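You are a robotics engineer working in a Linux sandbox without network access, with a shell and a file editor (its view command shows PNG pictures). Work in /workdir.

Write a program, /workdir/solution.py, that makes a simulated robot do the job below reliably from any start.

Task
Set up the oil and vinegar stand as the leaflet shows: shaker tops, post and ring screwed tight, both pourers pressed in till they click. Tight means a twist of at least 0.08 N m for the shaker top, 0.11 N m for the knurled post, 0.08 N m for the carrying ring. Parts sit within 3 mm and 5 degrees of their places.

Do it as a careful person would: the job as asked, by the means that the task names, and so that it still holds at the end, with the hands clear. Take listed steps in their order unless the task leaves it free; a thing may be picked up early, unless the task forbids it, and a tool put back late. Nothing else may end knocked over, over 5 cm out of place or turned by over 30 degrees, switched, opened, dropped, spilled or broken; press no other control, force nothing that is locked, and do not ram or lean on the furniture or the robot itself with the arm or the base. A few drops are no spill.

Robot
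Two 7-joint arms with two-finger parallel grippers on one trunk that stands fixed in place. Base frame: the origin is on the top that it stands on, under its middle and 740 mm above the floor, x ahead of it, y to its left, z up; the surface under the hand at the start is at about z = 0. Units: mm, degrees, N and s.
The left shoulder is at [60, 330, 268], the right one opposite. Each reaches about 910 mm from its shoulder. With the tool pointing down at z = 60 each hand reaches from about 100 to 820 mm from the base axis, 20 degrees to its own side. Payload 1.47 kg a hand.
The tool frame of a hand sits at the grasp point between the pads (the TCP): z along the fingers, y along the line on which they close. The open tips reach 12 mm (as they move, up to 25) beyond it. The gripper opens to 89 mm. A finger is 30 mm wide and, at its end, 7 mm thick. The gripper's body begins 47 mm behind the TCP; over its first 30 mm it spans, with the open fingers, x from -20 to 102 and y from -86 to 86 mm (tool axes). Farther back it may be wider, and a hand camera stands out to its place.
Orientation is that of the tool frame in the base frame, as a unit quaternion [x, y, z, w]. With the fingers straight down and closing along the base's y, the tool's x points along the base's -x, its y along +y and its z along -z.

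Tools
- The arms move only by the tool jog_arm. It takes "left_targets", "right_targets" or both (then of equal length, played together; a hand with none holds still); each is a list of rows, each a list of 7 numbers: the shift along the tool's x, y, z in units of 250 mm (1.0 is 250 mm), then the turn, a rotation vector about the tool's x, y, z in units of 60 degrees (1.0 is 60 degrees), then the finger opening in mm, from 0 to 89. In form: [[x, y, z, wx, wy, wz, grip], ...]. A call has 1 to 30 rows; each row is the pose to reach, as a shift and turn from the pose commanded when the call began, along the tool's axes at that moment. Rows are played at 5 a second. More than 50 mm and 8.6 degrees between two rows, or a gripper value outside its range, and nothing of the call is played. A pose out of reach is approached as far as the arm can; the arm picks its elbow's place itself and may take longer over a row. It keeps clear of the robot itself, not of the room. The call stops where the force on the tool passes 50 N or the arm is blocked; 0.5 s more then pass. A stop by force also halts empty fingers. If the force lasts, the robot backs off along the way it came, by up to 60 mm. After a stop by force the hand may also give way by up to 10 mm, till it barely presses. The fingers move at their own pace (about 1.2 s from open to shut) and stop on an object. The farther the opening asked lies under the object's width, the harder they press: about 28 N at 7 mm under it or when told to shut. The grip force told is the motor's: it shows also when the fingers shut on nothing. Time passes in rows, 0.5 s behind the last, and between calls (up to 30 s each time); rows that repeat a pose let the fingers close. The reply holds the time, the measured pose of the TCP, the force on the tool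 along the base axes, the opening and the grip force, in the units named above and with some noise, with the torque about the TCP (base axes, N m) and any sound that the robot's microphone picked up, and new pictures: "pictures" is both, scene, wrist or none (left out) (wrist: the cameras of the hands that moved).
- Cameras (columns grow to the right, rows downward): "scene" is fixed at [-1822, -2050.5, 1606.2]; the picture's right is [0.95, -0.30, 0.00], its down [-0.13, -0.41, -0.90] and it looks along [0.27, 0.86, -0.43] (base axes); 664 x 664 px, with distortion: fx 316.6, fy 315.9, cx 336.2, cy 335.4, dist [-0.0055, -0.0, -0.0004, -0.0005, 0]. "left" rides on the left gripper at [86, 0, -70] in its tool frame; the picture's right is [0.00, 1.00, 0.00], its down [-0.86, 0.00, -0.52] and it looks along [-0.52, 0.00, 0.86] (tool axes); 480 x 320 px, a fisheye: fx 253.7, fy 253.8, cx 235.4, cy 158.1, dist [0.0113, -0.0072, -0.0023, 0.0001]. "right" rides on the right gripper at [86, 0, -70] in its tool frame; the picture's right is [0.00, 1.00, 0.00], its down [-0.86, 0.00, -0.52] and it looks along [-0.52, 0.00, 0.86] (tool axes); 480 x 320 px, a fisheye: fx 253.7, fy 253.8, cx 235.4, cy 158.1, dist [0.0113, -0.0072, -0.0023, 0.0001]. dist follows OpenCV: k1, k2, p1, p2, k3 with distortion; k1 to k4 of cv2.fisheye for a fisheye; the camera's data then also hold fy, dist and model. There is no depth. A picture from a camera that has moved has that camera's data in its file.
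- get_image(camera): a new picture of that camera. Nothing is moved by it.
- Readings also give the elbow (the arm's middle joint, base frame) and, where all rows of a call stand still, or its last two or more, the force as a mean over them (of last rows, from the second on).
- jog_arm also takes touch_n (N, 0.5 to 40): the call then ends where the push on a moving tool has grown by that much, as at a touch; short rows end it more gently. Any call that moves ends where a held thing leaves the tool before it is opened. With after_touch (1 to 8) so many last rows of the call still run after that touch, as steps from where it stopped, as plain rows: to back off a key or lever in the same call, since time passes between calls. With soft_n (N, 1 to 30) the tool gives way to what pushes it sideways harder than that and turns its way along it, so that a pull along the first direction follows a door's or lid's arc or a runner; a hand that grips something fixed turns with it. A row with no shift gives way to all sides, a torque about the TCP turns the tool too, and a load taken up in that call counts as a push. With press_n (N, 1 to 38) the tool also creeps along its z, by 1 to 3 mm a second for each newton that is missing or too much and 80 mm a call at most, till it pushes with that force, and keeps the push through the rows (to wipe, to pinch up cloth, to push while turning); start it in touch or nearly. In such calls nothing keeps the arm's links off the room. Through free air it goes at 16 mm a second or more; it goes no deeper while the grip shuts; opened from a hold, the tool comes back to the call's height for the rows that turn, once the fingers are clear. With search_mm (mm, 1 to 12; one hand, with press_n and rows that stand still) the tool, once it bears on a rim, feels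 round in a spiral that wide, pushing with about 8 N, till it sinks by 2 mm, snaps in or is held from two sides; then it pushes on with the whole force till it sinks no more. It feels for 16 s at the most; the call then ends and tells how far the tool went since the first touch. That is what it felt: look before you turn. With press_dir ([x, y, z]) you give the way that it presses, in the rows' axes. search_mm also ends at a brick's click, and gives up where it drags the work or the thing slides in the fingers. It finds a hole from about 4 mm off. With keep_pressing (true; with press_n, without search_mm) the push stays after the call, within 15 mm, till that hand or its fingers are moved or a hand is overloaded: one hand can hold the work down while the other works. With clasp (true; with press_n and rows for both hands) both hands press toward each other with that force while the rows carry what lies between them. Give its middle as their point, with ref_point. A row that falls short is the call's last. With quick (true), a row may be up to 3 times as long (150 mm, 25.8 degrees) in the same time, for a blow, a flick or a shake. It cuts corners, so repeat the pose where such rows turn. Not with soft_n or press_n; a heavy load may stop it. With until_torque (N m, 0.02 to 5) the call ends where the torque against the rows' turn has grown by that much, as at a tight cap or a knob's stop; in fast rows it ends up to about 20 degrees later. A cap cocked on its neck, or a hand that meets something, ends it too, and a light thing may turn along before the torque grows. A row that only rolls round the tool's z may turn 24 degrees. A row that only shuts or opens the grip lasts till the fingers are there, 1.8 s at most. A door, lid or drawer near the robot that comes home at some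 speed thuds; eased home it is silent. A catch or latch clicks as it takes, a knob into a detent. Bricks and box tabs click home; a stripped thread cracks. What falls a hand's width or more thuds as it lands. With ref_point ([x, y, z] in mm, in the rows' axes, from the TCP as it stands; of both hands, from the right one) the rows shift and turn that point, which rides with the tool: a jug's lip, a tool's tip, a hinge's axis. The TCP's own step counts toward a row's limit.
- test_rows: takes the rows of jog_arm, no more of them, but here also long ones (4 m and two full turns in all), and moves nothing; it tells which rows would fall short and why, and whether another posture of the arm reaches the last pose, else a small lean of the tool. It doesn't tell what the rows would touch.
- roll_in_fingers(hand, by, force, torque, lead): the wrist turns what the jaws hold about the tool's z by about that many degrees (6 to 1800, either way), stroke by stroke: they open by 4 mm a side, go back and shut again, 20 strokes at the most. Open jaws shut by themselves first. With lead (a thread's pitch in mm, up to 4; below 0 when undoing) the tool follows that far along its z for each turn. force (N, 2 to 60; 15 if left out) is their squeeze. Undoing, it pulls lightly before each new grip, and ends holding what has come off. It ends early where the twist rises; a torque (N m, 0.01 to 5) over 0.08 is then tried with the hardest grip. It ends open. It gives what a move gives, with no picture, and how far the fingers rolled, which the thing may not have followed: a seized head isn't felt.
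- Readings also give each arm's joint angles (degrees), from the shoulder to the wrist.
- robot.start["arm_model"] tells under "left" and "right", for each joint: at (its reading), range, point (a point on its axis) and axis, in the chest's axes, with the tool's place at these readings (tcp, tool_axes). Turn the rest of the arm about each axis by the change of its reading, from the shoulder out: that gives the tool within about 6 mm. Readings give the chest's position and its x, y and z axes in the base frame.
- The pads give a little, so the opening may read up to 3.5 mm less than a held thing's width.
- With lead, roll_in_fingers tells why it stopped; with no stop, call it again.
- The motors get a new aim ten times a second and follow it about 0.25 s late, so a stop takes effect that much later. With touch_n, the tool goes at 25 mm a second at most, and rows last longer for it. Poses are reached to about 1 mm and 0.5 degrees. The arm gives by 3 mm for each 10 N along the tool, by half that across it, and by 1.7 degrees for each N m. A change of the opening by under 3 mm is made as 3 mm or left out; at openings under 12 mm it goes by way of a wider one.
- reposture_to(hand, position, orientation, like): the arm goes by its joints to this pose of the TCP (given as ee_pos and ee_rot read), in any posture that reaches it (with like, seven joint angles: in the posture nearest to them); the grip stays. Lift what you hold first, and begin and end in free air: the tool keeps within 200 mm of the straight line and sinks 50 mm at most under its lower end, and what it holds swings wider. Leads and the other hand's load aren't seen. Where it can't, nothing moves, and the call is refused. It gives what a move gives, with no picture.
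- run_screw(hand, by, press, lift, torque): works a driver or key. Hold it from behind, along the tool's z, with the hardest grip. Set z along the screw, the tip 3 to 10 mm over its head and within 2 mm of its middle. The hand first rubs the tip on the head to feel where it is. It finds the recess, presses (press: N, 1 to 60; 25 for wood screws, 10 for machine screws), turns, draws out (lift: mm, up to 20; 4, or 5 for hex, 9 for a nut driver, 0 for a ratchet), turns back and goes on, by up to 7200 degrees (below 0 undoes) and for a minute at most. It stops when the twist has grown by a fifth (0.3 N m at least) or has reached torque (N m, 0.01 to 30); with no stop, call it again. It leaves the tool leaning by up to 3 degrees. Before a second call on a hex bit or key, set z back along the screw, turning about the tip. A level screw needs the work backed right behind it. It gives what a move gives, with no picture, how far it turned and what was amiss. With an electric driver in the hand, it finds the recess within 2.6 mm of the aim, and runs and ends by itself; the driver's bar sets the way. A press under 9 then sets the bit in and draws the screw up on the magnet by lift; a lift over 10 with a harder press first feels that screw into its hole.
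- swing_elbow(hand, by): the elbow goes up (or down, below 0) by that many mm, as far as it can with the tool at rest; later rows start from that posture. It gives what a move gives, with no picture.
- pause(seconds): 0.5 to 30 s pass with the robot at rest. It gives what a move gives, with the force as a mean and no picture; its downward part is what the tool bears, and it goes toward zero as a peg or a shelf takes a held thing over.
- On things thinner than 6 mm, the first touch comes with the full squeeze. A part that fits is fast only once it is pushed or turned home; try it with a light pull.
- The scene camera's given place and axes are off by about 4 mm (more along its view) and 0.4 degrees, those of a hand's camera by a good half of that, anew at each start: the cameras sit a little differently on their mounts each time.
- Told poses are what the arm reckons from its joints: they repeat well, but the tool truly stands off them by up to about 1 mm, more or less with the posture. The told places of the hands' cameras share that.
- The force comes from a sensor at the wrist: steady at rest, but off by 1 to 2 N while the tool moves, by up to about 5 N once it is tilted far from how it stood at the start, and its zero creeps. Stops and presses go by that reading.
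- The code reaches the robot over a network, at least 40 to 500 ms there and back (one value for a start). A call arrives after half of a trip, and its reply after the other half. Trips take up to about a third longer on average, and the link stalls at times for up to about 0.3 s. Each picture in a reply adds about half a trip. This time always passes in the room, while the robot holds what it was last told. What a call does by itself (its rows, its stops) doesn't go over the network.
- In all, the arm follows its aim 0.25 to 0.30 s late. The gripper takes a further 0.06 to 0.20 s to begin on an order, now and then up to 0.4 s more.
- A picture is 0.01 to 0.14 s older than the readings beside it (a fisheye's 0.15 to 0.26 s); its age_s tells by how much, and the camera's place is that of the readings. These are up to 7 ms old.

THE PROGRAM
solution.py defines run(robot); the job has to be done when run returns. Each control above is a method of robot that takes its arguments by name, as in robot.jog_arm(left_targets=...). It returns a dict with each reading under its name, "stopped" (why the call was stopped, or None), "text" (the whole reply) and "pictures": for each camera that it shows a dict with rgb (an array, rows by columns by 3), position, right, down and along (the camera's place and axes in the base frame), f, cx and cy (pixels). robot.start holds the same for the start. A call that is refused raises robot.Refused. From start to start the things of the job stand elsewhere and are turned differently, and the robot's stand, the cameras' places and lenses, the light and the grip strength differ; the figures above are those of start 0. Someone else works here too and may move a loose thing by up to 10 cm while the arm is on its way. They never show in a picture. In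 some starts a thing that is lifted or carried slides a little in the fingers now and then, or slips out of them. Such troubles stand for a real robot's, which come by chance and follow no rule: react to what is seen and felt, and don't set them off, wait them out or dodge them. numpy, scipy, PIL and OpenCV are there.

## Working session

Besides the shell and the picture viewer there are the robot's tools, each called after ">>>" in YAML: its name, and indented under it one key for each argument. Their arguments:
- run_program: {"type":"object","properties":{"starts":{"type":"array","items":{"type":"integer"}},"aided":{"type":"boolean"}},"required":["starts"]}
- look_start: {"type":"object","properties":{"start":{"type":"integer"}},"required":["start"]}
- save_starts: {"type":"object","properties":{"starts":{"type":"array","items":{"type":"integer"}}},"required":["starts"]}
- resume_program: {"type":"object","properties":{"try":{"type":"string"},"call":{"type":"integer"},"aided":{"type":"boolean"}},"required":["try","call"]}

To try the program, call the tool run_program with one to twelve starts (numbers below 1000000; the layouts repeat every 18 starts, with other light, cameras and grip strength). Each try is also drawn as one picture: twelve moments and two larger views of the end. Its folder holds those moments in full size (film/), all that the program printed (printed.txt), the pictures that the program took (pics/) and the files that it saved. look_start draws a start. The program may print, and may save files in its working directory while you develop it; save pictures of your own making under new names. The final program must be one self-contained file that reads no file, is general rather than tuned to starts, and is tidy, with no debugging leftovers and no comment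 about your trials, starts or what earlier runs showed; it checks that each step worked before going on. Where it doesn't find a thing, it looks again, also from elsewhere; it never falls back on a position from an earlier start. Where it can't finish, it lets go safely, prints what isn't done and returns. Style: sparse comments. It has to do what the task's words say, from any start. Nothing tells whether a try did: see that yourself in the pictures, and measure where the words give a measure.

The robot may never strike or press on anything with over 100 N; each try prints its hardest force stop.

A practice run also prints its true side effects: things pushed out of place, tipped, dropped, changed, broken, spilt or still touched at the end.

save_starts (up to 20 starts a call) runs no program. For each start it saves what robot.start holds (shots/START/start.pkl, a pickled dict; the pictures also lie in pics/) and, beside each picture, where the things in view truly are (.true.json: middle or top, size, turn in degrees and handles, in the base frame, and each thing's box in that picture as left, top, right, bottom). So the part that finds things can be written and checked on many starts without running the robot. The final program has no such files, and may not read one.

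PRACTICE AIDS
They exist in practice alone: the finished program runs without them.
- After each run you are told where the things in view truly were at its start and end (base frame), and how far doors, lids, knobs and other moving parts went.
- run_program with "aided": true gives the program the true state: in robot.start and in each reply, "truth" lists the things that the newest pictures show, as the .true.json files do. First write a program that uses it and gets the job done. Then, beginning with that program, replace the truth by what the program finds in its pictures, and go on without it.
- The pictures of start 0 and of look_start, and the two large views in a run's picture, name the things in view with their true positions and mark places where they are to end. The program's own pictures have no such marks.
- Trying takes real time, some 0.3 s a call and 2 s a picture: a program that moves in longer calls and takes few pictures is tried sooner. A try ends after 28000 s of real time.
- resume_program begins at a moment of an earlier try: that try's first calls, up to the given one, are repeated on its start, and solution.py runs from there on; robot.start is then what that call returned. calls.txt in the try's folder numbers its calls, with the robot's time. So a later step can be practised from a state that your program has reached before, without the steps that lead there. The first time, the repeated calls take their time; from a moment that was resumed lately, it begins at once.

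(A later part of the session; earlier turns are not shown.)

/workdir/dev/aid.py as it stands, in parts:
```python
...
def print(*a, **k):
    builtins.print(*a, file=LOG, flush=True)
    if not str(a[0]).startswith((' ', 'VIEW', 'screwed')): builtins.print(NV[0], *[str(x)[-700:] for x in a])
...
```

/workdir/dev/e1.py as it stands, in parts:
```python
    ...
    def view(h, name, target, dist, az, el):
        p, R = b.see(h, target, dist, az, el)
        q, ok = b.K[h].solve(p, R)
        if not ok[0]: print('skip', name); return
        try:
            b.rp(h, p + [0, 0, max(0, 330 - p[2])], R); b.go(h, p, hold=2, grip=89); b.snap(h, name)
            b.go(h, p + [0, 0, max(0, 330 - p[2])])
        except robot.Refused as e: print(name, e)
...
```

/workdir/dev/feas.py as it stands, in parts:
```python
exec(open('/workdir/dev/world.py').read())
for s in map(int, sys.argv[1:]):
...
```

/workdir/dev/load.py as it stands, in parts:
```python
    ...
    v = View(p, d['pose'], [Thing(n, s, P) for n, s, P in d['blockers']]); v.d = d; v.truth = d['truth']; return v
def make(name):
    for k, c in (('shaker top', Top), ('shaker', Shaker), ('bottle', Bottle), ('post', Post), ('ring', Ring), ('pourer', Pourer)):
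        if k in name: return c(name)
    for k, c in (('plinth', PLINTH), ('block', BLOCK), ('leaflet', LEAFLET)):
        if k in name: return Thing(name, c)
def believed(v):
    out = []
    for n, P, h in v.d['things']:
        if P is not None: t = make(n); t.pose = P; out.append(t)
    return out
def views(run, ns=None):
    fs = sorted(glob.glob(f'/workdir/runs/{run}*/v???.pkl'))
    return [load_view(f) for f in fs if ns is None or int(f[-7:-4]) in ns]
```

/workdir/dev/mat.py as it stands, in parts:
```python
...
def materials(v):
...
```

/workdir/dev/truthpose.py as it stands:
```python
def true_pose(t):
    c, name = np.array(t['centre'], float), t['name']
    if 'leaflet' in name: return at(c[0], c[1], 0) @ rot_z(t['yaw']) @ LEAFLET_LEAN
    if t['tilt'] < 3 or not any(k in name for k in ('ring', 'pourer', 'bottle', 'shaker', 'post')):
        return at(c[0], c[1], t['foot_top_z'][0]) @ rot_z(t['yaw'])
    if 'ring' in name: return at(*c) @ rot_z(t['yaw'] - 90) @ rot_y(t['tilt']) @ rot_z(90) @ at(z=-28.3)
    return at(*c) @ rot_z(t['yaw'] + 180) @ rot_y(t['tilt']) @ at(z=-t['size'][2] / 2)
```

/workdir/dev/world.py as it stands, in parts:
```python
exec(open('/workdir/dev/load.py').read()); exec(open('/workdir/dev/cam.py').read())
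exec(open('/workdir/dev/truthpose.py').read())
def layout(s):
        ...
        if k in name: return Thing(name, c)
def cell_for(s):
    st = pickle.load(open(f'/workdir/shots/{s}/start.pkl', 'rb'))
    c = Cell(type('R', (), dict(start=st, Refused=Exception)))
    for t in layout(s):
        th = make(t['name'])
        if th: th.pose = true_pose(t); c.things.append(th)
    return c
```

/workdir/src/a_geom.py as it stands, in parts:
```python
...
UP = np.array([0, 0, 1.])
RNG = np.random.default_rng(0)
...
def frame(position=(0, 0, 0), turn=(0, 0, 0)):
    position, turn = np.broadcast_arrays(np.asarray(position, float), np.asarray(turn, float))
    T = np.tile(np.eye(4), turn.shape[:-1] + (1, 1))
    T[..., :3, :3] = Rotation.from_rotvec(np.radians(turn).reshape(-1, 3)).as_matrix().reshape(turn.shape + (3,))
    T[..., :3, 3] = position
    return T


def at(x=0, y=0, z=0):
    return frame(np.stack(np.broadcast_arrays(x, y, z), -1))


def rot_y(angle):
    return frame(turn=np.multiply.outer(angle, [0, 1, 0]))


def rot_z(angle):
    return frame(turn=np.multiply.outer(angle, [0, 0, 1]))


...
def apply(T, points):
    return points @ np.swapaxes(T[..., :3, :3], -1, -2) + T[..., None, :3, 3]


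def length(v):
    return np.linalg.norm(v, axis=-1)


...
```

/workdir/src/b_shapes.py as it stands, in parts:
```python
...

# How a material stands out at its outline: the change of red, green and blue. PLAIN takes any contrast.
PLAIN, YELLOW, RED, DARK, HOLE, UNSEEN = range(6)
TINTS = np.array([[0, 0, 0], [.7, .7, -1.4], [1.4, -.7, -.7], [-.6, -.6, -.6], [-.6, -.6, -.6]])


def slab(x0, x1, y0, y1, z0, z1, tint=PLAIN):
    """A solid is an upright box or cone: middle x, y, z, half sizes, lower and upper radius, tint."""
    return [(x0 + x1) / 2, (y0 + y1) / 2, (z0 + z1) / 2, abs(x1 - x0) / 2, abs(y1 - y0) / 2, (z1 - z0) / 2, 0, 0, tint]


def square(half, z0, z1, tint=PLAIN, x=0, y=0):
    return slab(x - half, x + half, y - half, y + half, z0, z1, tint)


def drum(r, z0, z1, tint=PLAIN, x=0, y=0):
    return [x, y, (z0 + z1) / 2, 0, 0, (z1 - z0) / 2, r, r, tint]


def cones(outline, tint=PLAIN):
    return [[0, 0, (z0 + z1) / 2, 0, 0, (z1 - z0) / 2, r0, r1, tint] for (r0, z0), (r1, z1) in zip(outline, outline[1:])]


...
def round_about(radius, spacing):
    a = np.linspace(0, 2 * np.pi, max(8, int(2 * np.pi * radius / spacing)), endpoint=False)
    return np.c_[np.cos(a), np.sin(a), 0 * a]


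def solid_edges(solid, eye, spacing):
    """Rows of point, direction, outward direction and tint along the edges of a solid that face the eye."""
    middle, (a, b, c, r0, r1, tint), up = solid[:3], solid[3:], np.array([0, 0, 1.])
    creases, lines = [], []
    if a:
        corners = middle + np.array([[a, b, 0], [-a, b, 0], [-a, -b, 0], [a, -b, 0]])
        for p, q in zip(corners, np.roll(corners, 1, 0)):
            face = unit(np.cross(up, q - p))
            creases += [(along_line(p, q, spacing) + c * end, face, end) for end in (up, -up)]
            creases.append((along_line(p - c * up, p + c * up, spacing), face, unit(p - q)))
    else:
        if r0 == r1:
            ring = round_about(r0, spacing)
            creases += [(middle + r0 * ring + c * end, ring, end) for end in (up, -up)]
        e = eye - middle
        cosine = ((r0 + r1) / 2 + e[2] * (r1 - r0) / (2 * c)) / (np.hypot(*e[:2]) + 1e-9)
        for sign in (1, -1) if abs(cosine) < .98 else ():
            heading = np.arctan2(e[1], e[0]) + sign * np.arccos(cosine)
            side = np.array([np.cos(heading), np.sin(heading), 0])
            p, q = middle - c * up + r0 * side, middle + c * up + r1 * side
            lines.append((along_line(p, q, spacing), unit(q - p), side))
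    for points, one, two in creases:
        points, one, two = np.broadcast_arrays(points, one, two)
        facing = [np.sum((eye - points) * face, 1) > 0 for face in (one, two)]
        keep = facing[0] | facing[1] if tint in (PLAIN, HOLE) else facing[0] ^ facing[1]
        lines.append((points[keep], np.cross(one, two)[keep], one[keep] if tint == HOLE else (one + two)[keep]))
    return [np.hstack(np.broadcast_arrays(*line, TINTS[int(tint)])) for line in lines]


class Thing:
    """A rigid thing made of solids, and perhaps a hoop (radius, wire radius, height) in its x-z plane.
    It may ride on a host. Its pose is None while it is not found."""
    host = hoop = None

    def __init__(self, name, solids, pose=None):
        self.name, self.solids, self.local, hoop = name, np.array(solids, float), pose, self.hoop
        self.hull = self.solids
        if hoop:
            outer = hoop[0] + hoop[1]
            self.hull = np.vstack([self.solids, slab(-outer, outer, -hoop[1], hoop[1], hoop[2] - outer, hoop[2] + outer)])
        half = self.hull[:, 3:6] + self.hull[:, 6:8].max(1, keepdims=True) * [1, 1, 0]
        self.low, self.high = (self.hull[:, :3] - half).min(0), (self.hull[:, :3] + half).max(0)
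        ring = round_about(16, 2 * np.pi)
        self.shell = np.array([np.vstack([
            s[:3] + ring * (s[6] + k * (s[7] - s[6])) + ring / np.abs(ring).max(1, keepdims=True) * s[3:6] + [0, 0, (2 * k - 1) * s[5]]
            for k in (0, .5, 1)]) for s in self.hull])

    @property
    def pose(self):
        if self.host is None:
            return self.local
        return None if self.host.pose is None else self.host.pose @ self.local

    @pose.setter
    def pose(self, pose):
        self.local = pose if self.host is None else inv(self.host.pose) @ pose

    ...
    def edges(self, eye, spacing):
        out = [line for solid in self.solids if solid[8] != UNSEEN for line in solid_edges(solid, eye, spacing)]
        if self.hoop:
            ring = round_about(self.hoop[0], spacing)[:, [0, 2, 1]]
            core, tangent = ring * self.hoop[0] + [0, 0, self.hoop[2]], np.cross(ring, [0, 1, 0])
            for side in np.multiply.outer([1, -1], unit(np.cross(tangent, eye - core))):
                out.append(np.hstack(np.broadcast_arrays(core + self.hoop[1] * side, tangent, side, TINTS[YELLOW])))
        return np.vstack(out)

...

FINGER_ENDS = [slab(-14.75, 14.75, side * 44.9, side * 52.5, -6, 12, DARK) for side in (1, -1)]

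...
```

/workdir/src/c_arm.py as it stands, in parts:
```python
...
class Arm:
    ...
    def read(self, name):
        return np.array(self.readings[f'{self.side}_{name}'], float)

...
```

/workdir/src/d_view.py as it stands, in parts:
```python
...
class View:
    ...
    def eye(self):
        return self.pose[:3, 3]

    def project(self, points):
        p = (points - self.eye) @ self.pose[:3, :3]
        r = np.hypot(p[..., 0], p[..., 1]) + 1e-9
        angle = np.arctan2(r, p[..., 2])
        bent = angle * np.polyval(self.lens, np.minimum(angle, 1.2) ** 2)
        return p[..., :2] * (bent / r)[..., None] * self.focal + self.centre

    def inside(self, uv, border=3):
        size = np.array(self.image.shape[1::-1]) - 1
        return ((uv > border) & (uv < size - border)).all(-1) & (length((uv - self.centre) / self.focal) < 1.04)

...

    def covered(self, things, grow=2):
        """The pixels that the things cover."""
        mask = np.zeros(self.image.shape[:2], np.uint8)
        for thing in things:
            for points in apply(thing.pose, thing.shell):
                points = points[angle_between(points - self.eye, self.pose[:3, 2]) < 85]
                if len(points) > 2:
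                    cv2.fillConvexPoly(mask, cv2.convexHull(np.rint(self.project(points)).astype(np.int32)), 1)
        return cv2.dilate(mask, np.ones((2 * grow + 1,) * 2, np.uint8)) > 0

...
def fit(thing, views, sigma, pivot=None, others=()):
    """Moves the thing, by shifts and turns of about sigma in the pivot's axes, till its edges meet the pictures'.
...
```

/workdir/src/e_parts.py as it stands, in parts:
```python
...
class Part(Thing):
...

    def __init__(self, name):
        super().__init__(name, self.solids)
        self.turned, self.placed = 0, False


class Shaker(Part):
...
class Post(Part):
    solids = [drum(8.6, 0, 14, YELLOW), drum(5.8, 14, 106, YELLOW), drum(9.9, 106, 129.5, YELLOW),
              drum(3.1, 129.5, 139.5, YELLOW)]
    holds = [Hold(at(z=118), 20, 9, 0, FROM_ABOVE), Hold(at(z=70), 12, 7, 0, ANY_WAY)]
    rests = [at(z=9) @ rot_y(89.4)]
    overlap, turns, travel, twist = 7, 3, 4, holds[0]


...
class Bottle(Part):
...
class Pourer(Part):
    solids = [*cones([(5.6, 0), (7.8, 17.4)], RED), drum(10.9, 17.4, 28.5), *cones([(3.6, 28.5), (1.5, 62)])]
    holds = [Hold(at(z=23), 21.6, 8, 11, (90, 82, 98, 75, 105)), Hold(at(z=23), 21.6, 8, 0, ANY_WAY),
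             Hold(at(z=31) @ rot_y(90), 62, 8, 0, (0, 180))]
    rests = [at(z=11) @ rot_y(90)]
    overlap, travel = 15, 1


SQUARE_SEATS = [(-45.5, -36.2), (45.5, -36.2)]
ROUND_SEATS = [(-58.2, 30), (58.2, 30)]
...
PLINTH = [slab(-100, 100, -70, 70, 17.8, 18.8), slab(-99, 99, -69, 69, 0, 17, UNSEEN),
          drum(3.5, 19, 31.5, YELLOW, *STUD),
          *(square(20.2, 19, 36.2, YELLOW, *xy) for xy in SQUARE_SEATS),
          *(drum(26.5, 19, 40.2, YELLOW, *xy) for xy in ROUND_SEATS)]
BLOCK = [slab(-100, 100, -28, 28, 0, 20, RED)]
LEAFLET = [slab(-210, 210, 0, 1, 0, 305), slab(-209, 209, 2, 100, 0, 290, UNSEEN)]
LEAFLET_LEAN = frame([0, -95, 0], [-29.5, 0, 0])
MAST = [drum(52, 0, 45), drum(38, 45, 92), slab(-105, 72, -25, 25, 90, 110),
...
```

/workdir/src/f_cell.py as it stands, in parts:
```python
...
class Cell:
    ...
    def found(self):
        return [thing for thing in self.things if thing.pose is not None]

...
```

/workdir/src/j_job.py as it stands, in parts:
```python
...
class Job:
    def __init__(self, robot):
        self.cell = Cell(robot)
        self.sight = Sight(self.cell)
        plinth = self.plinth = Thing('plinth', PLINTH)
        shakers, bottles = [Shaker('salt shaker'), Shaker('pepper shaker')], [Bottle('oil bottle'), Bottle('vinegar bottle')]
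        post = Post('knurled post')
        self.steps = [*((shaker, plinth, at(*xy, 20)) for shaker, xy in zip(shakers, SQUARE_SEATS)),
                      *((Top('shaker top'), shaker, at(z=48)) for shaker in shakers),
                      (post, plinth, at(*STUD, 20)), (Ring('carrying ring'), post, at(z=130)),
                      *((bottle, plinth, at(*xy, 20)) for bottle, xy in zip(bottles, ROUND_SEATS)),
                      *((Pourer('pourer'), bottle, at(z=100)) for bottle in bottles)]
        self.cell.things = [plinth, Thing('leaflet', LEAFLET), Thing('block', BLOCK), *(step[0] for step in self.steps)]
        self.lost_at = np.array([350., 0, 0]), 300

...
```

View /tmp/m.png

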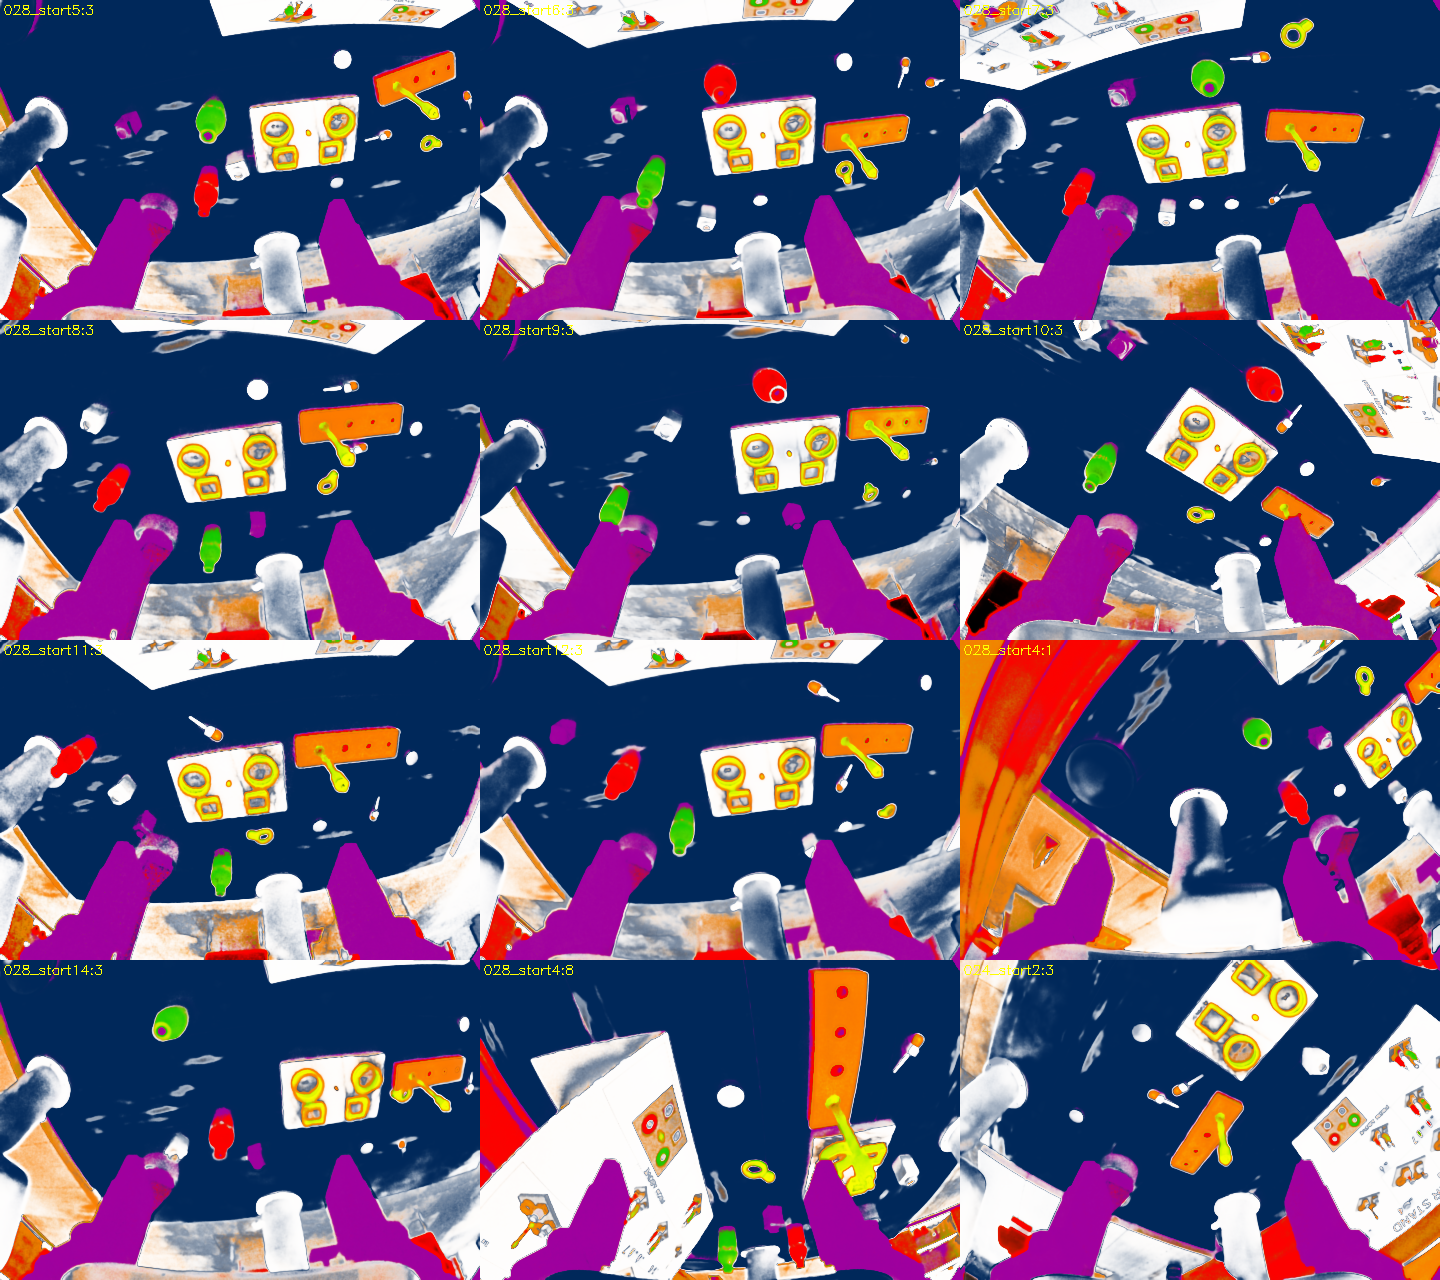

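```bash
cd /workdir && cp -r src /tmp/src_before_detect && python - <<'E'
import re
p='src/b_shapes.py'; s=open(p).read()
s=s.replace('''# How a material stands out at its outline: the change of red, green and blue. PLAIN takes any contrast.
PLAIN, YELLOW, RED, DARK, HOLE, UNSEEN = range(6)
TINTS = np.array([[0, 0, 0], [.7, .7, -1.4], [1.4, -.7, -.7], [-.6, -.6, -.6], [-.6, -.6, -.6]])
''','''WHITE, BLACK, GREEN, RED, BRASS, WOOD, TABLE, FINGER, HOLE, UNSEEN = range(10)
# How a material stands out at its outline: the change of red, green and blue. The others take any contrast.
TINTS = np.zeros((10, 3))
TINTS[[BRASS, WOOD, FINGER, HOLE]] = [.7, .7, -1.4], [1.4, -.7, -.7], [-.6, -.6, -.6], [-.6, -.6, -.6]
''')
s=s.replace('tint=PLAIN','kind=WHITE').replace('0, 0, tint]','0, 0, kind]').replace('z1, tint)','z1, kind)').replace('r, r, tint]','r, r, kind]').replace('r0, r1, tint]','r0, r1, kind]')
s=s.replace('lower and upper radius, tint."""','lower and upper radius, material."""')
s=s.replace("middle, (a, b, c, r0, r1, tint), up = solid[:3], solid[3:], np.array([0, 0, 1.])","middle, (a, b, c, r0, r1), kind, up = solid[:3], solid[3:8], int(solid[8]), UP")
s=s.replace("if tint in (PLAIN, HOLE) else","if kind < BRASS or kind == HOLE else").replace("if tint == HOLE","if kind == HOLE").replace("TINTS[int(tint)]","TINTS[kind]")
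s=s.replace("if solid[8] != UNSEEN for","if solid[8] not in (TABLE, UNSEEN) for").replace("TINTS[YELLOW]","TINTS[BRASS]").replace("12, DARK)","12, FINGER)")
s=s.replace("hoop[2] - outer, hoop[2] + outer)])","hoop[2] - outer, hoop[2] + outer, BRASS)])")
s=s.replace('''    host = hoop = None
''','''    host = hoop = None
    rests = [at()]
''')
s=s.replace('''            for k in (0, .5, 1)]) for s in self.hull])
''','''            for k in (0, .5, 1)]) for s in self.hull])
        centres, kinds = self.hull[:, None, :3], self.hull[:, 8]
        inner = centres + (self.shell - centres) * np.maximum(1 - 1.5 / half[:, None], .5)
        if hoop:
            inner[-1] = np.tile(ring[:, [0, 2, 1]] * hoop[0] + [0, 0, hoop[2]], (3, 1))
        share = np.cumsum(np.repeat(length(half) * (kinds <= TABLE), 48))
        chosen = np.searchsorted(share, np.linspace(.005, .995, 64) * share[-1])
        self.skin, self.skin_kinds = inner.reshape(-1, 3)[chosen], kinds[chosen // 48].astype(int)
''')
s=s.replace("corners + ","corners + ").replace("c * end, face, end) for end in (up, -up)]","c * end, face, end) for end in (UP, -UP)]")
s=s.replace(", kind, up = solid[:3], solid[3:8], int(solid[8]), UP",", kind = solid[:3], solid[3:8], int(solid[8])")
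s=re.sub(r'\bup\b(?=[,\) ])', 'UP', s)
open(p,'w').write(s)
p='src/e_parts.py'; s=open(p).read()
s=s.replace('YELLOW','BRASS').replace('(7.8, 17.4)], RED)','(7.8, 17.4)], WOOD)').replace('0, 20, RED)]','0, 20, WOOD)]')
s=s.replace('''    def __init__(self, name):
        super().__init__(name, self.solids)
        self.turned, self.placed = 0, False
''','''    def __init__(self, name, colour=WHITE):
        super().__init__(name, [[*solid[:8], solid[8] or colour] for solid in self.solids])
        self.turned, self.placed = 0, False
''')
s=s.replace("    rests = [at(z=9) @ rot_y(89.4)]","    rests = [at(z=5), at(z=9) @ rot_y(89.4)]")
a=s.index('LEAFLET = ['); b=s.index('MAST =')
s=s[:a]+s[b:]
s=s.replace('''SQUARE_SEATS =''','''class Leaflet(Thing):
    """A folded sheet that stands like a tent; z runs up its front."""
    solids = [slab(-210, 210, 0, 1, 0, 305), slab(-209, 209, 2, 100, 0, 290, UNSEEN), slab(-220, 220, 0, 1, -13, -12, TABLE),
              *(slab(x, x + 1, 0, 1, -10, 150, TABLE) for x in (-221, 220))]
    rests = [frame([0, -95, 0], [-29.5, 0, 0])]


SQUARE_SEATS =''')
open(p,'w').write(s)
for p in ('src/f_cell.py','src/h_sight.py'):
    s=open(p).read(); s=s.replace('PLAIN','WHITE'); open(p,'w').write(s)
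p='src/j_job.py'; s=open(p).read()
s=s.replace("Thing('leaflet', LEAFLET)","Leaflet('leaflet', Leaflet.solids)").replace("Shaker('pepper shaker')","Shaker('pepper shaker', BLACK)").replace("Bottle('oil bottle')","Bottle('oil bottle', GREEN)").replace("Bottle('vinegar bottle')","Bottle('vinegar bottle', RED)")
open(p,'w').write(s)
p='dev/truthpose.py'; s=open(p).read(); s=s.replace('LEAFLET_LEAN','Leaflet.rests[0]'); open(p,'w').write(s)
mk='''def make(name):
    col = [c for k, c in (('pepper', BLACK), ('oil', GREEN), ('vinegar', RED), ('', WHITE)) if k in name][0]
    if 'ouzo' in name: return None
    for k, c in (('shaker top', Top), ('shaker', Shaker), ('bottle', Bottle), ('post', Post), ('ring', Ring), ('pourer', Pourer)):
        if k in name: return c(name, col)
    if 'leaflet' in name: return Leaflet(name, Leaflet.solids)
    for k, c in (('plinth', PLINTH), ('block', BLOCK)):
        if k in name: return Thing(name, c)
'''
for p,nxt in (('dev/load.py','def believed'),('dev/world.py','def cell_for')):
    s=open(p).read(); s=s[:s.index('def make(')]+(mk if 'load' in p else '')+s[s.index(nxt):]; open(p,'w').write(s)
E
grep -n "UP" src/b_shapes.py | head -20
cat > src/g_find.py <<'E'
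# ---------------------------------------------------------------- finding things

# Lightness, yellowness and redness of each material, counted from the table's, and how much they vary.
TONES = np.float32([[1 / 3, 1 / 3, 1 / 3], [.5, .5, -1], [.65, -1.35, .7]])
MATERIALS = [([40, 27, 0], [45, 9, 5]), ([-145, 11, 3], [38, 11, 6]), ([-90, 67, -44], [42, 28, 20]),
             ([-115, 46, 41], [42, 20, 20]), ([-20, 108, -36], [55, 30, 14]), ([-10, 83, -3], [45, 20, 8])]
COMPASS = round_about(12, 2 * np.pi)[:, :2]


def density(tones, mean, spread):
    spread = np.float32(spread)
    return np.prod((1 + ((tones - np.float32(mean)) / spread) ** 2 / 6) ** -3.5 / spread, -1)


class Evidence:
    """For each pixel of a view and each material: 0.5 if it shows there, -0.5 if not, 0 if known things leave it open."""

    def __init__(self, view, things):
        self.view, self.rays = view, view.rays()
        self.maps = np.zeros(self.rays.shape[:2] + (TABLE + 1,), np.float32)
        self.ground = view.eye - self.rays * view.eye[2] / np.minimum(self.rays[..., 2:], -.01)
        blocked = view.covered(view.blockers, 3) | ~view.inside(view.pixels(), 1)
        table = (length(self.ground - [330, 0, 0]) < 420) & (self.ground[..., 0] > 30) & ~blocked & ~view.covered(things)
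        if table.sum() < 1500:
            return
        tones = view.image @ TONES.T
        light, yellow, _ = np.median(tones[table], 0)
        tones -= np.median(tones[table & (tones[..., 1] <= yellow) & (tones[..., 0] > light - 60)], 0)
        weight = density(tones, [0, 3, 0], [25, 8, 5])[..., None] * 1000
        local = tones - cv2.GaussianBlur(tones * weight, (0, 0), 12) / (cv2.GaussianBlur(weight, (0, 0), 12)[..., None] + .02)
        bare, shaded, scuffed = (density(local, [0, 0, 0], [10, 4, 3]), density(local, [-35, 0, 0], [25, 5, 4]),
                                 density(local, [5, 25, 0], [10, 18, 4]))
        odds = np.dstack([density(tones, *material) for material in MATERIALS] + [4 * bare + shaded + .15 * scuffed])
        self.maps[~blocked] = (odds / (odds.sum(-1, keepdims=True) + 1e-8) - .5)[~blocked]
        for thing in things:
            self.explain(thing)

    def explain(self, thing):
        """A known thing may hide anything, and accounts for its own materials."""
        for kind in np.unique(thing.hull[:, 8]).astype(int):
            unexplained = np.arange(TABLE + 1) != kind
            unexplained[[WOOD, TABLE]] &= kind != BRASS, False
            pixels = self.view.covered([thing], 2, kind)
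            self.maps[pixels] = self.maps[pixels].clip(0) * unexplained * (not isinstance(thing, Leaflet))

    def lookup(self, uv, kinds):
        u, v = np.moveaxis(np.rint(uv).astype(int), -1, 0)
        return self.maps[v.clip(0, self.maps.shape[0] - 1), u.clip(0, self.maps.shape[1] - 1), kinds].mean(-1)

    def likeness(self, thing, poses):
        """From -1 to 1: whether the thing's materials show where the poses put them, with table round about."""
        uv = self.view.project(apply(poses, thing.skin))
        margin = 3 + 800 / length(poses[:, None, None, :3, 3] - self.view.eye)
        around = np.take_along_axis(uv, (uv @ COMPASS.T).argmax(1)[..., None], 1) + margin * COMPASS
        return self.lookup(uv, thing.skin_kinds) + self.lookup(around, TABLE)

    def guesses(self, thing, rests, n):
        """Poses at rest that put some point of the thing on a pixel of its material."""
        beside = cv2.GaussianBlur(self.maps[..., TABLE] + .5, (0, 0), 5) ** 2 * (self.rays[..., 2] < -.3)
        points = RNG.integers(len(thing.skin), size=n)
        pixels = np.zeros(n, int)
        for kind in np.unique(thing.skin_kinds):
            weight = np.cumsum(self.maps[..., kind].clip(0) * beside, dtype=float)
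            these = thing.skin_kinds[points] == kind
            pixels[these] = np.searchsorted(weight, RNG.random(these.sum()) * weight[-1])
        poses = rot_z(RNG.uniform(0, 360, n)) @ np.array(rests)[RNG.integers(len(rests), size=n)]
        rays, offsets = self.rays.reshape(-1, 3)[pixels], apply(poses, thing.skin[points, None])[:, 0]
        poses[:, :3, 3] += self.view.eye + rays * (offsets[:, 2:] - self.view.eye[2]) / rays[:, 2:] - offsets
        return poses[thing.skin_kinds[points] != TABLE]


def candidates(thing, evidence, rests):
    """Distinct poses of the thing that suit the newest picture, each moved to where it suits all of them best."""
    middle, size = (thing.low + thing.high) / 2, length(thing.high - thing.low)
    poses = evidence[-1].guesses(thing, rests, 4000)
    scores = evidence[-1].likeness(thing, poses)
    for share, keep, tries in ((1, 40, 25), (.6, 20, 40), (.3, 8, 60), (.15, 4, 80), (.08, 4, 80)):
        poses = poses[np.argsort(-scores)[:300]]
        places = apply(poses, middle[None])
        crowded = np.tril(cdist(places[:, 0], places[:, 0]) < size / 3, -1).sum(1)
        order = np.argsort(crowded // (keep // 5 + 1), kind='stable')[:keep]
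        poses, places = poses[order], places[order] * [1, 1, 0]
        moves = RNG.normal(size=(keep, tries, 3)) * share * [size / 12 + 3, size / 12 + 3, 1500 / (size + 20)]
        moves[..., 2] += 90 * RNG.integers(4, size=(keep, tries)) * (RNG.random((keep, tries)) < .2)
        moves[:, 0] = 0
        trials = frame(places + moves * [1, 1, 0], moves * UP) @ frame(-places) @ poses[:, None]
        totals = sum(each.likeness(thing, trials.reshape(-1, 4, 4)) for each in evidence).reshape(keep, tries)
        poses, scores = trials[np.arange(keep), totals.argmax(1)], totals.max(1)
    return poses[np.argsort(-scores)]


E
python - <<'E'
p='/workdir/src/d_view.py'; s=open(p).read()
s=s.replace('''    def inside(self, uv, border=3):''','''    def pixels(self):
        return np.dstack(np.indices(self.image.shape[:2])[::-1])

    def rays(self):
        p = (self.pixels() - self.centre) / self.focal
        angle = bent = length(p)[..., None] + 1e-9
        for _ in range(3):
            angle = bent / np.polyval(self.lens, angle ** 2)
        return np.dstack([p * np.sin(angle) / bent, np.cos(angle)]) @ self.pose[:3, :3].T

    def inside(self, uv, border=3):''')
s=s.replace('''    def covered(self, things, grow=2):
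        """The pixels that the things cover."""''','''    def covered(self, things, grow=2, kind=None):
        """The pixels that the things, or their solids of one kind, cover."""''')
s=s.replace("for points in apply(thing.pose, thing.shell):","for points in apply(thing.pose, thing.shell if kind is None else thing.shell[thing.hull[:, 8] == kind]):")
open(p,'w').write(s)
E
cat > dev/det.py <<'E'
exec(open('/workdir/dev/load.py').read()); exec(open('/workdir/dev/truthpose.py').read())
names = ['plinth', 'leaflet', 'block', 'oil bottle', 'vinegar bottle', 'pepper shaker', 'salt shaker', 'knurled post', 'carrying ring', 'shaker top', 'shaker top', 'pourer', 'pourer']
for d in sys.argv[1:]:
    vs = views(d)[:6]; T = [t for v in vs for t in v.truth]; ev = []; found = []; t0 = time.time()
    ev = [Evidence(v, []) for v in vs]; print(d)
    for n in names:
        th = make(n); P = np.vstack([candidates(th, ev[:k] + ev[k + 1:] + ev[k:k + 1], th.rests[:1])[:2] for k in (2, 3)])
        S = np.array([e.likeness(th, P) for e in ev]).T; P = P[np.argsort(-S.sum(1))]; S = S[np.argsort(-S.sum(1))]
        errs = []
        for p in P:
            th.pose = p; errs.append(min(length(true_pose(t)[:3, 3] - p[:3, 3]) for t in T if n in t['name']))
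        th.pose = P[0]; u = fit(th, vs, [2, 2, 0, 0, 0, 3], None, found); e = min(length(true_pose(t)[:3, 3] - th.pose[:3, 3]) for t in T if n in t['name'])
        bad = [i for i in range(4) if errs[i] > 25]
        print(f'  {n:15s} err {errs[0]:4.1f} -> {e:4.1f} sup {u:.2f}', S[0], ('false', S[bad[0]]) if bad else '')
        found.append(th)
        for e in ev: e.explain(th)
    print(time.time() - t0)
E
python dev/det.py 028_start4 028_start9 028_start14
```

```text
51:            face = unit(np.cross(UP, q - p))
52:            creases += [(along_line(p, q, spacing) + c * end, face, end) for end in (UP, -UP)]
53:            creases.append((along_line(p - c * UP, p + c * UP, spacing), face, unit(p - q)))
57:            creases += [(middle + r0 * ring + c * end, ring, end) for end in (UP, -UP)]
63:            p, q = middle - c * UP + r0 * side, middle + c * UP + r1 * side
028_start4
  plinth          err  1.2 ->  0.7 sup 0.73 [0.57 0.67 0.66 0.52 0.44 0.42] ('false', array([0.26, 0.37, 0.31, 0.22, 0.34, 0.3 ], dtype=float32))
  leaflet         err 322.6 -> 326.3 sup 0.15 [0.28 0.53 0.33 0.41 0.42 0.38] ('false', array([0.28, 0.53, 0.33, 0.41, 0.42, 0.38], dtype=float32))
  block           err  1.3 ->  0.7 sup 0.86 [0.1  0.3  0.6  0.56 0.52 0.5 ] ('false', array([0.29, 0.25, 0.37, 0.25, 0.29, 0.29], dtype=float32))
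  oil bottle      err  1.0 ->  0.7 sup 0.59 [0.58 0.27 0.71 0.5  0.08 0.21] 
  vinegar bottle  err  4.1 ->  1.9 sup 0.56 [0.72 0.41 0.85 0.63 0.67 0.  ] 
  pepper shaker   err  3.0 ->  2.7 sup 0.53 [0.48 0.71 0.53 0.78 0.77 0.3 ] ('false', array([0.38, 0.29, 0.4 , 0.18, 0.35, 0.  ], dtype=float32))
  salt shaker     err 295.7 -> 296.6 sup 0.53 [0.57 0.5  0.57 0.41 0.37 0.29] ('false', array([0.57, 0.5 , 0.57, 0.41, 0.37, 0.29], dtype=float32))
  knurled post    err 41.3 -> 42.1 sup 0.22 [0.17 0.17 0.3  0.17 0.17 0.21] ('false', array([0.17, 0.17, 0.3 , 0.17, 0.17, 0.21], dtype=float32))
  carrying ring   err  1.6 ->  1.5 sup 0.60 [0.79 0.76 0.9  0.89 0.92 0.89] 
  shaker top      err  2.7 ->  0.5 sup 0.94 [0.12 0.   0.74 0.79 0.83 0.79] ('false', array([0.48, 0.44, 0.4 , 0.44, 0.21, 0.3 ], dtype=float32))
  shaker top      err 295.9 -> 296.3 sup 0.33 [0.43 0.45 0.41 0.46 0.24 0.27] ('false', array([0.43, 0.45, 0.41, 0.46, 0.24, 0.27], dtype=float32))
  pourer          err 344.1 -> 340.9 sup 0.40 [0.42 0.41 0.42 0.41 0.41 0.42] ('false', array([0.42, 0.41, 0.42, 0.41, 0.41, 0.42], dtype=float32))
  pourer          err 349.1 -> 347.0 sup 0.34 [0.4  0.4  0.38 0.42 0.41 0.45] ('false', array([0.4 , 0.4 , 0.38, 0.42, 0.41, 0.45], dtype=float32))
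4.887139320373535
028_start9
  plinth          err  1.0 ->  0.6 sup 0.75 [0.25 0.46 0.68 0.72 0.68 0.66] ('false', array([0.07, 0.23, 0.26, 0.35, 0.17, 0.4 ], dtype=float32))
  leaflet         err 269.9 -> 278.4 sup 0.07 [0.5  0.38 0.5  0.43 0.45 0.43] ('false', array([0.5 , 0.38, 0.5 , 0.43, 0.45, 0.43], dtype=float32))
  block           err 244.2 -> 243.8 sup 0.14 [0.16 0.24 0.35 0.32 0.36 0.32] ('false', array([0.16, 0.24, 0.35, 0.32, 0.36, 0.32], dtype=float32))
  oil bottle      err 343.9 -> 344.9 sup 0.22 [ 0.17 -0.12  0.16  0.32  0.32  0.36] ('false', array([ 0.17, -0.12,  0.16,  0.32,  0.32,  0.36], dtype=float32))
  vinegar bottle  err  0.4 ->  0.8 sup 0.58 [0.65 0.54 0.74 0.91 0.5  0.85] 
  pepper shaker   err  3.4 ->  2.8 sup 0.45 [0.69 0.11 0.68 0.85 0.82 0.77] 
  salt shaker     err  5.3 ->  6.2 sup 0.43 [0.63 0.14 0.38 0.16 0.21 0.24] ('false', array([0.21, 0.  , 0.44, 0.4 , 0.05, 0.43], dtype=float32))
  knurled post    err 163.4 -> 163.2 sup 0.32 [0.   0.09 0.22 0.27 0.16 0.19] ('false', array([0.  , 0.09, 0.22, 0.27, 0.16, 0.19], dtype=float32))
  carrying ring   err  6.0 ->  4.9 sup 0.63 [0.   0.25 0.36 0.48 0.24 0.14] ('false', array([0.  , 0.12, 0.34, 0.33, 0.11, 0.17], dtype=float32))
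  shaker top      err  4.9 ->  0.6 sup 0.92 [0.32 0.44 0.47 0.37 0.43 0.35] ('false', array([0.29, 0.  , 0.34, 0.44, 0.37, 0.39], dtype=float32))
  shaker top      err 490.7 -> 489.3 sup 0.33 [0.3  0.   0.35 0.42 0.37 0.4 ] ('false', array([0.3 , 0.  , 0.35, 0.42, 0.37, 0.4 ], dtype=float32))
  pourer          err 434.2 -> 435.7 sup 0.23 [0.23 0.26 0.24 0.29 0.31 0.29] ('false', array([0.23, 0.26, 0.24, 0.29, 0.31, 0.29], dtype=float32))
  pourer          err 433.8 -> 434.4 sup 0.05 [0.12 0.27 0.2  0.36 0.22 0.37] ('false', array([0.12, 0.27, 0.2 , 0.36, 0.22, 0.37], dtype=float32))
5.128493785858154
028_start14
  plinth          err  1.9 ->  1.7 sup 0.67 [0.27 0.41 0.65 0.65 0.55 0.55] ('false', array([0.38, 0.2 , 0.24, 0.29, 0.26, 0.31], dtype=float32))
  leaflet         err 423.4 -> 429.8 sup 0.08 [0.49 0.39 0.43 0.38 0.43 0.38] ('false', array([0.49, 0.39, 0.43, 0.38, 0.43, 0.38], dtype=float32))
  block           err 245.7 -> 241.7 sup 0.22 [0.24 0.35 0.35 0.33 0.36 0.36] ('false', array([0.24, 0.35, 0.35, 0.33, 0.36, 0.36], dtype=float32))
  oil bottle      err  8.2 ->  1.9 sup 0.49 [0.27 0.16 0.14 0.16 0.18 0.24] ('false', array([ 0.  ,  0.  , -0.27,  0.08,  0.  ,  0.18], dtype=float32))
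  vinegar bottle  err  2.0 ->  0.9 sup 0.42 [0.77 0.26 0.79 0.23 0.3  0.23] ('false', array([0.19, 0.  , 0.  , 0.13, 0.  , 0.09], dtype=float32))
  pepper shaker   err 11.1 ->  5.2 sup 0.46 [0.39 0.36 0.67 0.53 0.66 0.63] 
  salt shaker     err 170.4 -> 170.0 sup 0.37 [0.25 0.39 0.49 0.52 0.5  0.5 ] ('false', array([0.25, 0.39, 0.49, 0.52, 0.5 , 0.5 ], dtype=float32))
  knurled post    err 98.0 -> 101.7 sup 0.22 [ 0.    0.    0.22  0.   -0.06  0.21] ('false', array([ 0.  ,  0.  ,  0.22,  0.  , -0.06,  0.21], dtype=float32))
  carrying ring   err 54.4 -> 55.0 sup 0.29 [0.   0.   0.21 0.19 0.   0.18] ('false', array([0.  , 0.  , 0.21, 0.19, 0.  , 0.18], dtype=float32))
  shaker top      err  3.8 ->  1.4 sup 0.85 [0.   0.95 0.46 0.72 0.58 0.6 ] ('false', array([0.  , 0.17, 0.59, 0.41, 0.  , 0.41], dtype=float32))
  shaker top      err 420.2 -> 420.0 sup 0.24 [0.   0.17 0.6  0.41 0.   0.4 ] ('false', array([0.  , 0.17, 0.6 , 0.41, 0.  , 0.4 ], dtype=float32))
  pourer          err  2.6 ->  1.1 sup 0.70 [0.   0.58 0.47 0.56 0.   0.  ] 
  pourer          err 44.8 -> 44.9 sup 0.43 [0.   0.31 0.47 0.37 0.   0.16] ('false', array([0.  , 0.31, 0.47, 0.37, 0.  , 0.16], dtype=float32))
5.531758546829224
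```

```bash
cd /workdir && python - <<'E'
p='src/g_find.py'; s=open(p).read()
s=s.replace("kinds].mean(-1)","kinds]")
s=s.replace("return self.lookup(uv, thing.skin_kinds) + self.lookup(around, TABLE)","return 2 * self.lookup(uv, thing.skin_kinds).mean(1) + 2 * self.lookup(around, TABLE).clip(None, 0).mean(1)")
s=s.replace('"""From -1 to 1: whether','"""Up to 1: whether')
open(p,'w').write(s)
p='dev/det.py'; s=open(p).read(); s=s.replace("('false', S[bad[0]])","'false ' + str(S[bad[0]])"); open(p,'w').write(s)
E
python dev/det.py 028_start4 028_start9 028_start14
```

```text
028_start4
  plinth          err 542.4 -> 542.5 sup 0.10 [ 0.    0.   -0.    0.    0.    0.12] false [ 0.    0.   -0.    0.    0.    0.12]
  leaflet         err 44.5 -> 46.0 sup 0.22 [0.2  0.2  0.51 0.44 0.24 0.25] false [0.2  0.2  0.51 0.44 0.24 0.25]
  block           err  7.2 ->  0.4 sup 0.81 [-0.17  0.06  0.35  0.41  0.39  0.04] false [ 0.07  0.28  0.09 -0.02  0.07 -0.02]
  oil bottle      err  1.5 ->  0.9 sup 0.56 [0.22 0.03 0.41 0.28 0.   0.  ] 
  vinegar bottle  err  2.9 ->  1.2 sup 0.54 [0.73 0.51 0.8  0.46 0.58 0.  ] 
  pepper shaker   err  3.7 ->  3.1 sup 0.52 [-0.04  0.46 -0.05  0.77  0.71  0.02] false [0.07 0.01 0.05 0.11 0.15 0.  ]
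  salt shaker     err  1.4 ->  1.2 sup 0.76 [0.38 0.8  0.64 0.   0.   0.59] false [0.   0.   0.56 0.04 0.12 0.  ]
  knurled post    err  1.2 ->  1.0 sup 0.68 [0.06 0.37 0.34 0.33 0.33 0.02] false [-0.56 -1.25 -0.53 -0.53  0.15 -0.05]
  carrying ring   err  0.9 ->  1.2 sup 0.61 [0.62 0.49 0.82 0.78 0.84 0.  ] false [-0.3  -0.45 -0.37  0.    0.   -0.23]
  shaker top      err 252.4 -> 250.5 sup 0.35 [-0.72  0.32  0.14  0.28  0.48  0.57] false [-0.72  0.32  0.14  0.28  0.48  0.57]
  shaker top      err 399.2 -> 399.0 sup 0.34 [0.05 0.   0.24 0.45 0.   0.12] false [0.05 0.   0.24 0.45 0.   0.12]
  pourer          err  3.9 ->  1.2 sup 0.85 [-0.12  0.53  0.24  0.43  0.26 -0.02] false [0.   0.   0.   0.49 0.   0.  ]
  pourer          err 928.2 -> 928.1 sup 0.19 [0.   0.   0.   0.49 0.   0.  ] false [0.   0.   0.   0.49 0.   0.  ]
5.011840343475342
028_start9
  plinth          err 750.3 -> 750.3 sup 0.00 [0.   0.   0.06 0.   0.   0.  ] false [0.   0.   0.06 0.   0.   0.  ]
  leaflet         err 263.7 -> 267.4 sup 0.08 [0.35 0.33 0.38 0.33 0.39 0.39] false [0.35 0.33 0.38 0.33 0.39 0.39]
  block           err  5.3 ->  0.9 sup 0.77 [0.   0.   0.18 0.24 0.02 0.08] false [0. 0. 0. 0. 0. 0.]
  oil bottle      err 236.8 -> 234.8 sup 0.15 [0. 0. 0. 0. 0. 0.] false [0. 0. 0. 0. 0. 0.]
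  vinegar bottle  err  2.0 ->  1.0 sup 0.58 [0.71 0.6  0.67 0.76 0.34 0.59] 
  pepper shaker   err  5.8 ->  1.6 sup 0.65 [ 0.64 -0.76  0.58  0.77  0.63  0.5 ] 
  salt shaker     err  4.9 ->  6.4 sup 0.36 [ 0.4   0.15  0.5  -0.04 -0.16 -0.07] false [0.   0.34 0.   0.16 0.   0.  ]
  knurled post    err  1.0 ->  0.6 sup 0.64 [0.   0.   0.5  0.02 0.   0.06] 
  carrying ring   err  1.9 ->  0.6 sup 0.83 [ 0.    0.   -0.01  0.44  0.03  0.28] false [0.   0.   0.08 0.   0.   0.  ]
  shaker top      err 431.3 -> 430.1 sup 0.34 [-0.12  0.46  0.28  0.37  0.29  0.51] false [-0.12  0.46  0.28  0.37  0.29  0.51]
  shaker top      err 415.1 -> 415.1 sup 0.26 [0.   0.72 0.16 0.46 0.   0.6 ] false [0.   0.72 0.16 0.46 0.   0.6 ]
  pourer          err 379.2 -> 380.6 sup 0.26 [0.   0.44 0.1  0.2  0.   0.32] false [0.   0.44 0.1  0.2  0.   0.32]
  pourer          err 156.1 -> 155.5 sup 0.16 [0.   0.   0.15 0.3  0.   0.  ] false [0.   0.   0.15 0.3  0.   0.  ]
4.583756923675537
028_start14
  plinth          err 382.8 -> 382.8 sup 0.00 [0.   0.   0.15 0.   0.   0.  ] false [0.   0.   0.15 0.   0.   0.  ]
  leaflet         err 486.0 -> 482.1 sup 0.40 [0.12 0.52 0.38 0.4  0.31 0.39] false [0.12 0.52 0.38 0.4  0.31 0.39]
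  block           err 10.7 ->  9.5 sup 0.87 [0.   0.   0.26 0.   0.   0.  ] false [0. 0. 0. 0. 0. 0.]
  oil bottle      err  3.8 ->  1.9 sup 0.48 [0.01 0.18 0.06 0.26 0.43 0.23] 
  vinegar bottle  err  1.2 ->  0.2 sup 0.41 [0.67 0.67 0.56 0.72 0.56 0.28] 
  pepper shaker   err  7.4 ->  1.2 sup 0.53 [ 0.25 -0.34  0.35  0.12  0.28  0.32] false [0.08 0.02 0.08 0.09 0.13 0.14]
  salt shaker     err  1.3 ->  0.5 sup 0.64 [0.6  0.69 0.45 0.01 0.16 0.04] false [0.   0.   0.77 0.46 0.   0.48]
  knurled post    err  3.9 ->  3.9 sup 0.67 [0.   0.   0.22 0.   0.   0.  ] 
  carrying ring   err  5.2 ->  4.2 sup 0.62 [0.   0.   0.38 0.14 0.   0.01] 
  shaker top      err 418.8 -> 419.7 sup 0.23 [0.   0.   0.78 0.4  0.   0.41] false [0.   0.   0.78 0.4  0.   0.41]
  shaker top      err 382.3 -> 381.4 sup 0.22 [0.   0.   0.53 0.57 0.   0.48] false [0.   0.   0.53 0.57 0.   0.48]
  pourer          err 463.8 -> 464.0 sup 0.36 [0.   0.   0.5  0.38 0.   0.1 ] false [0.   0.   0.5  0.38 0.   0.1 ]
  pourer          err  2.4 ->  1.1 sup 0.74 [0.   0.49 0.02 0.38 0.   0.  ] false [0.   0.11 0.19 0.24 0.06 0.18]
4.765105485916138
```

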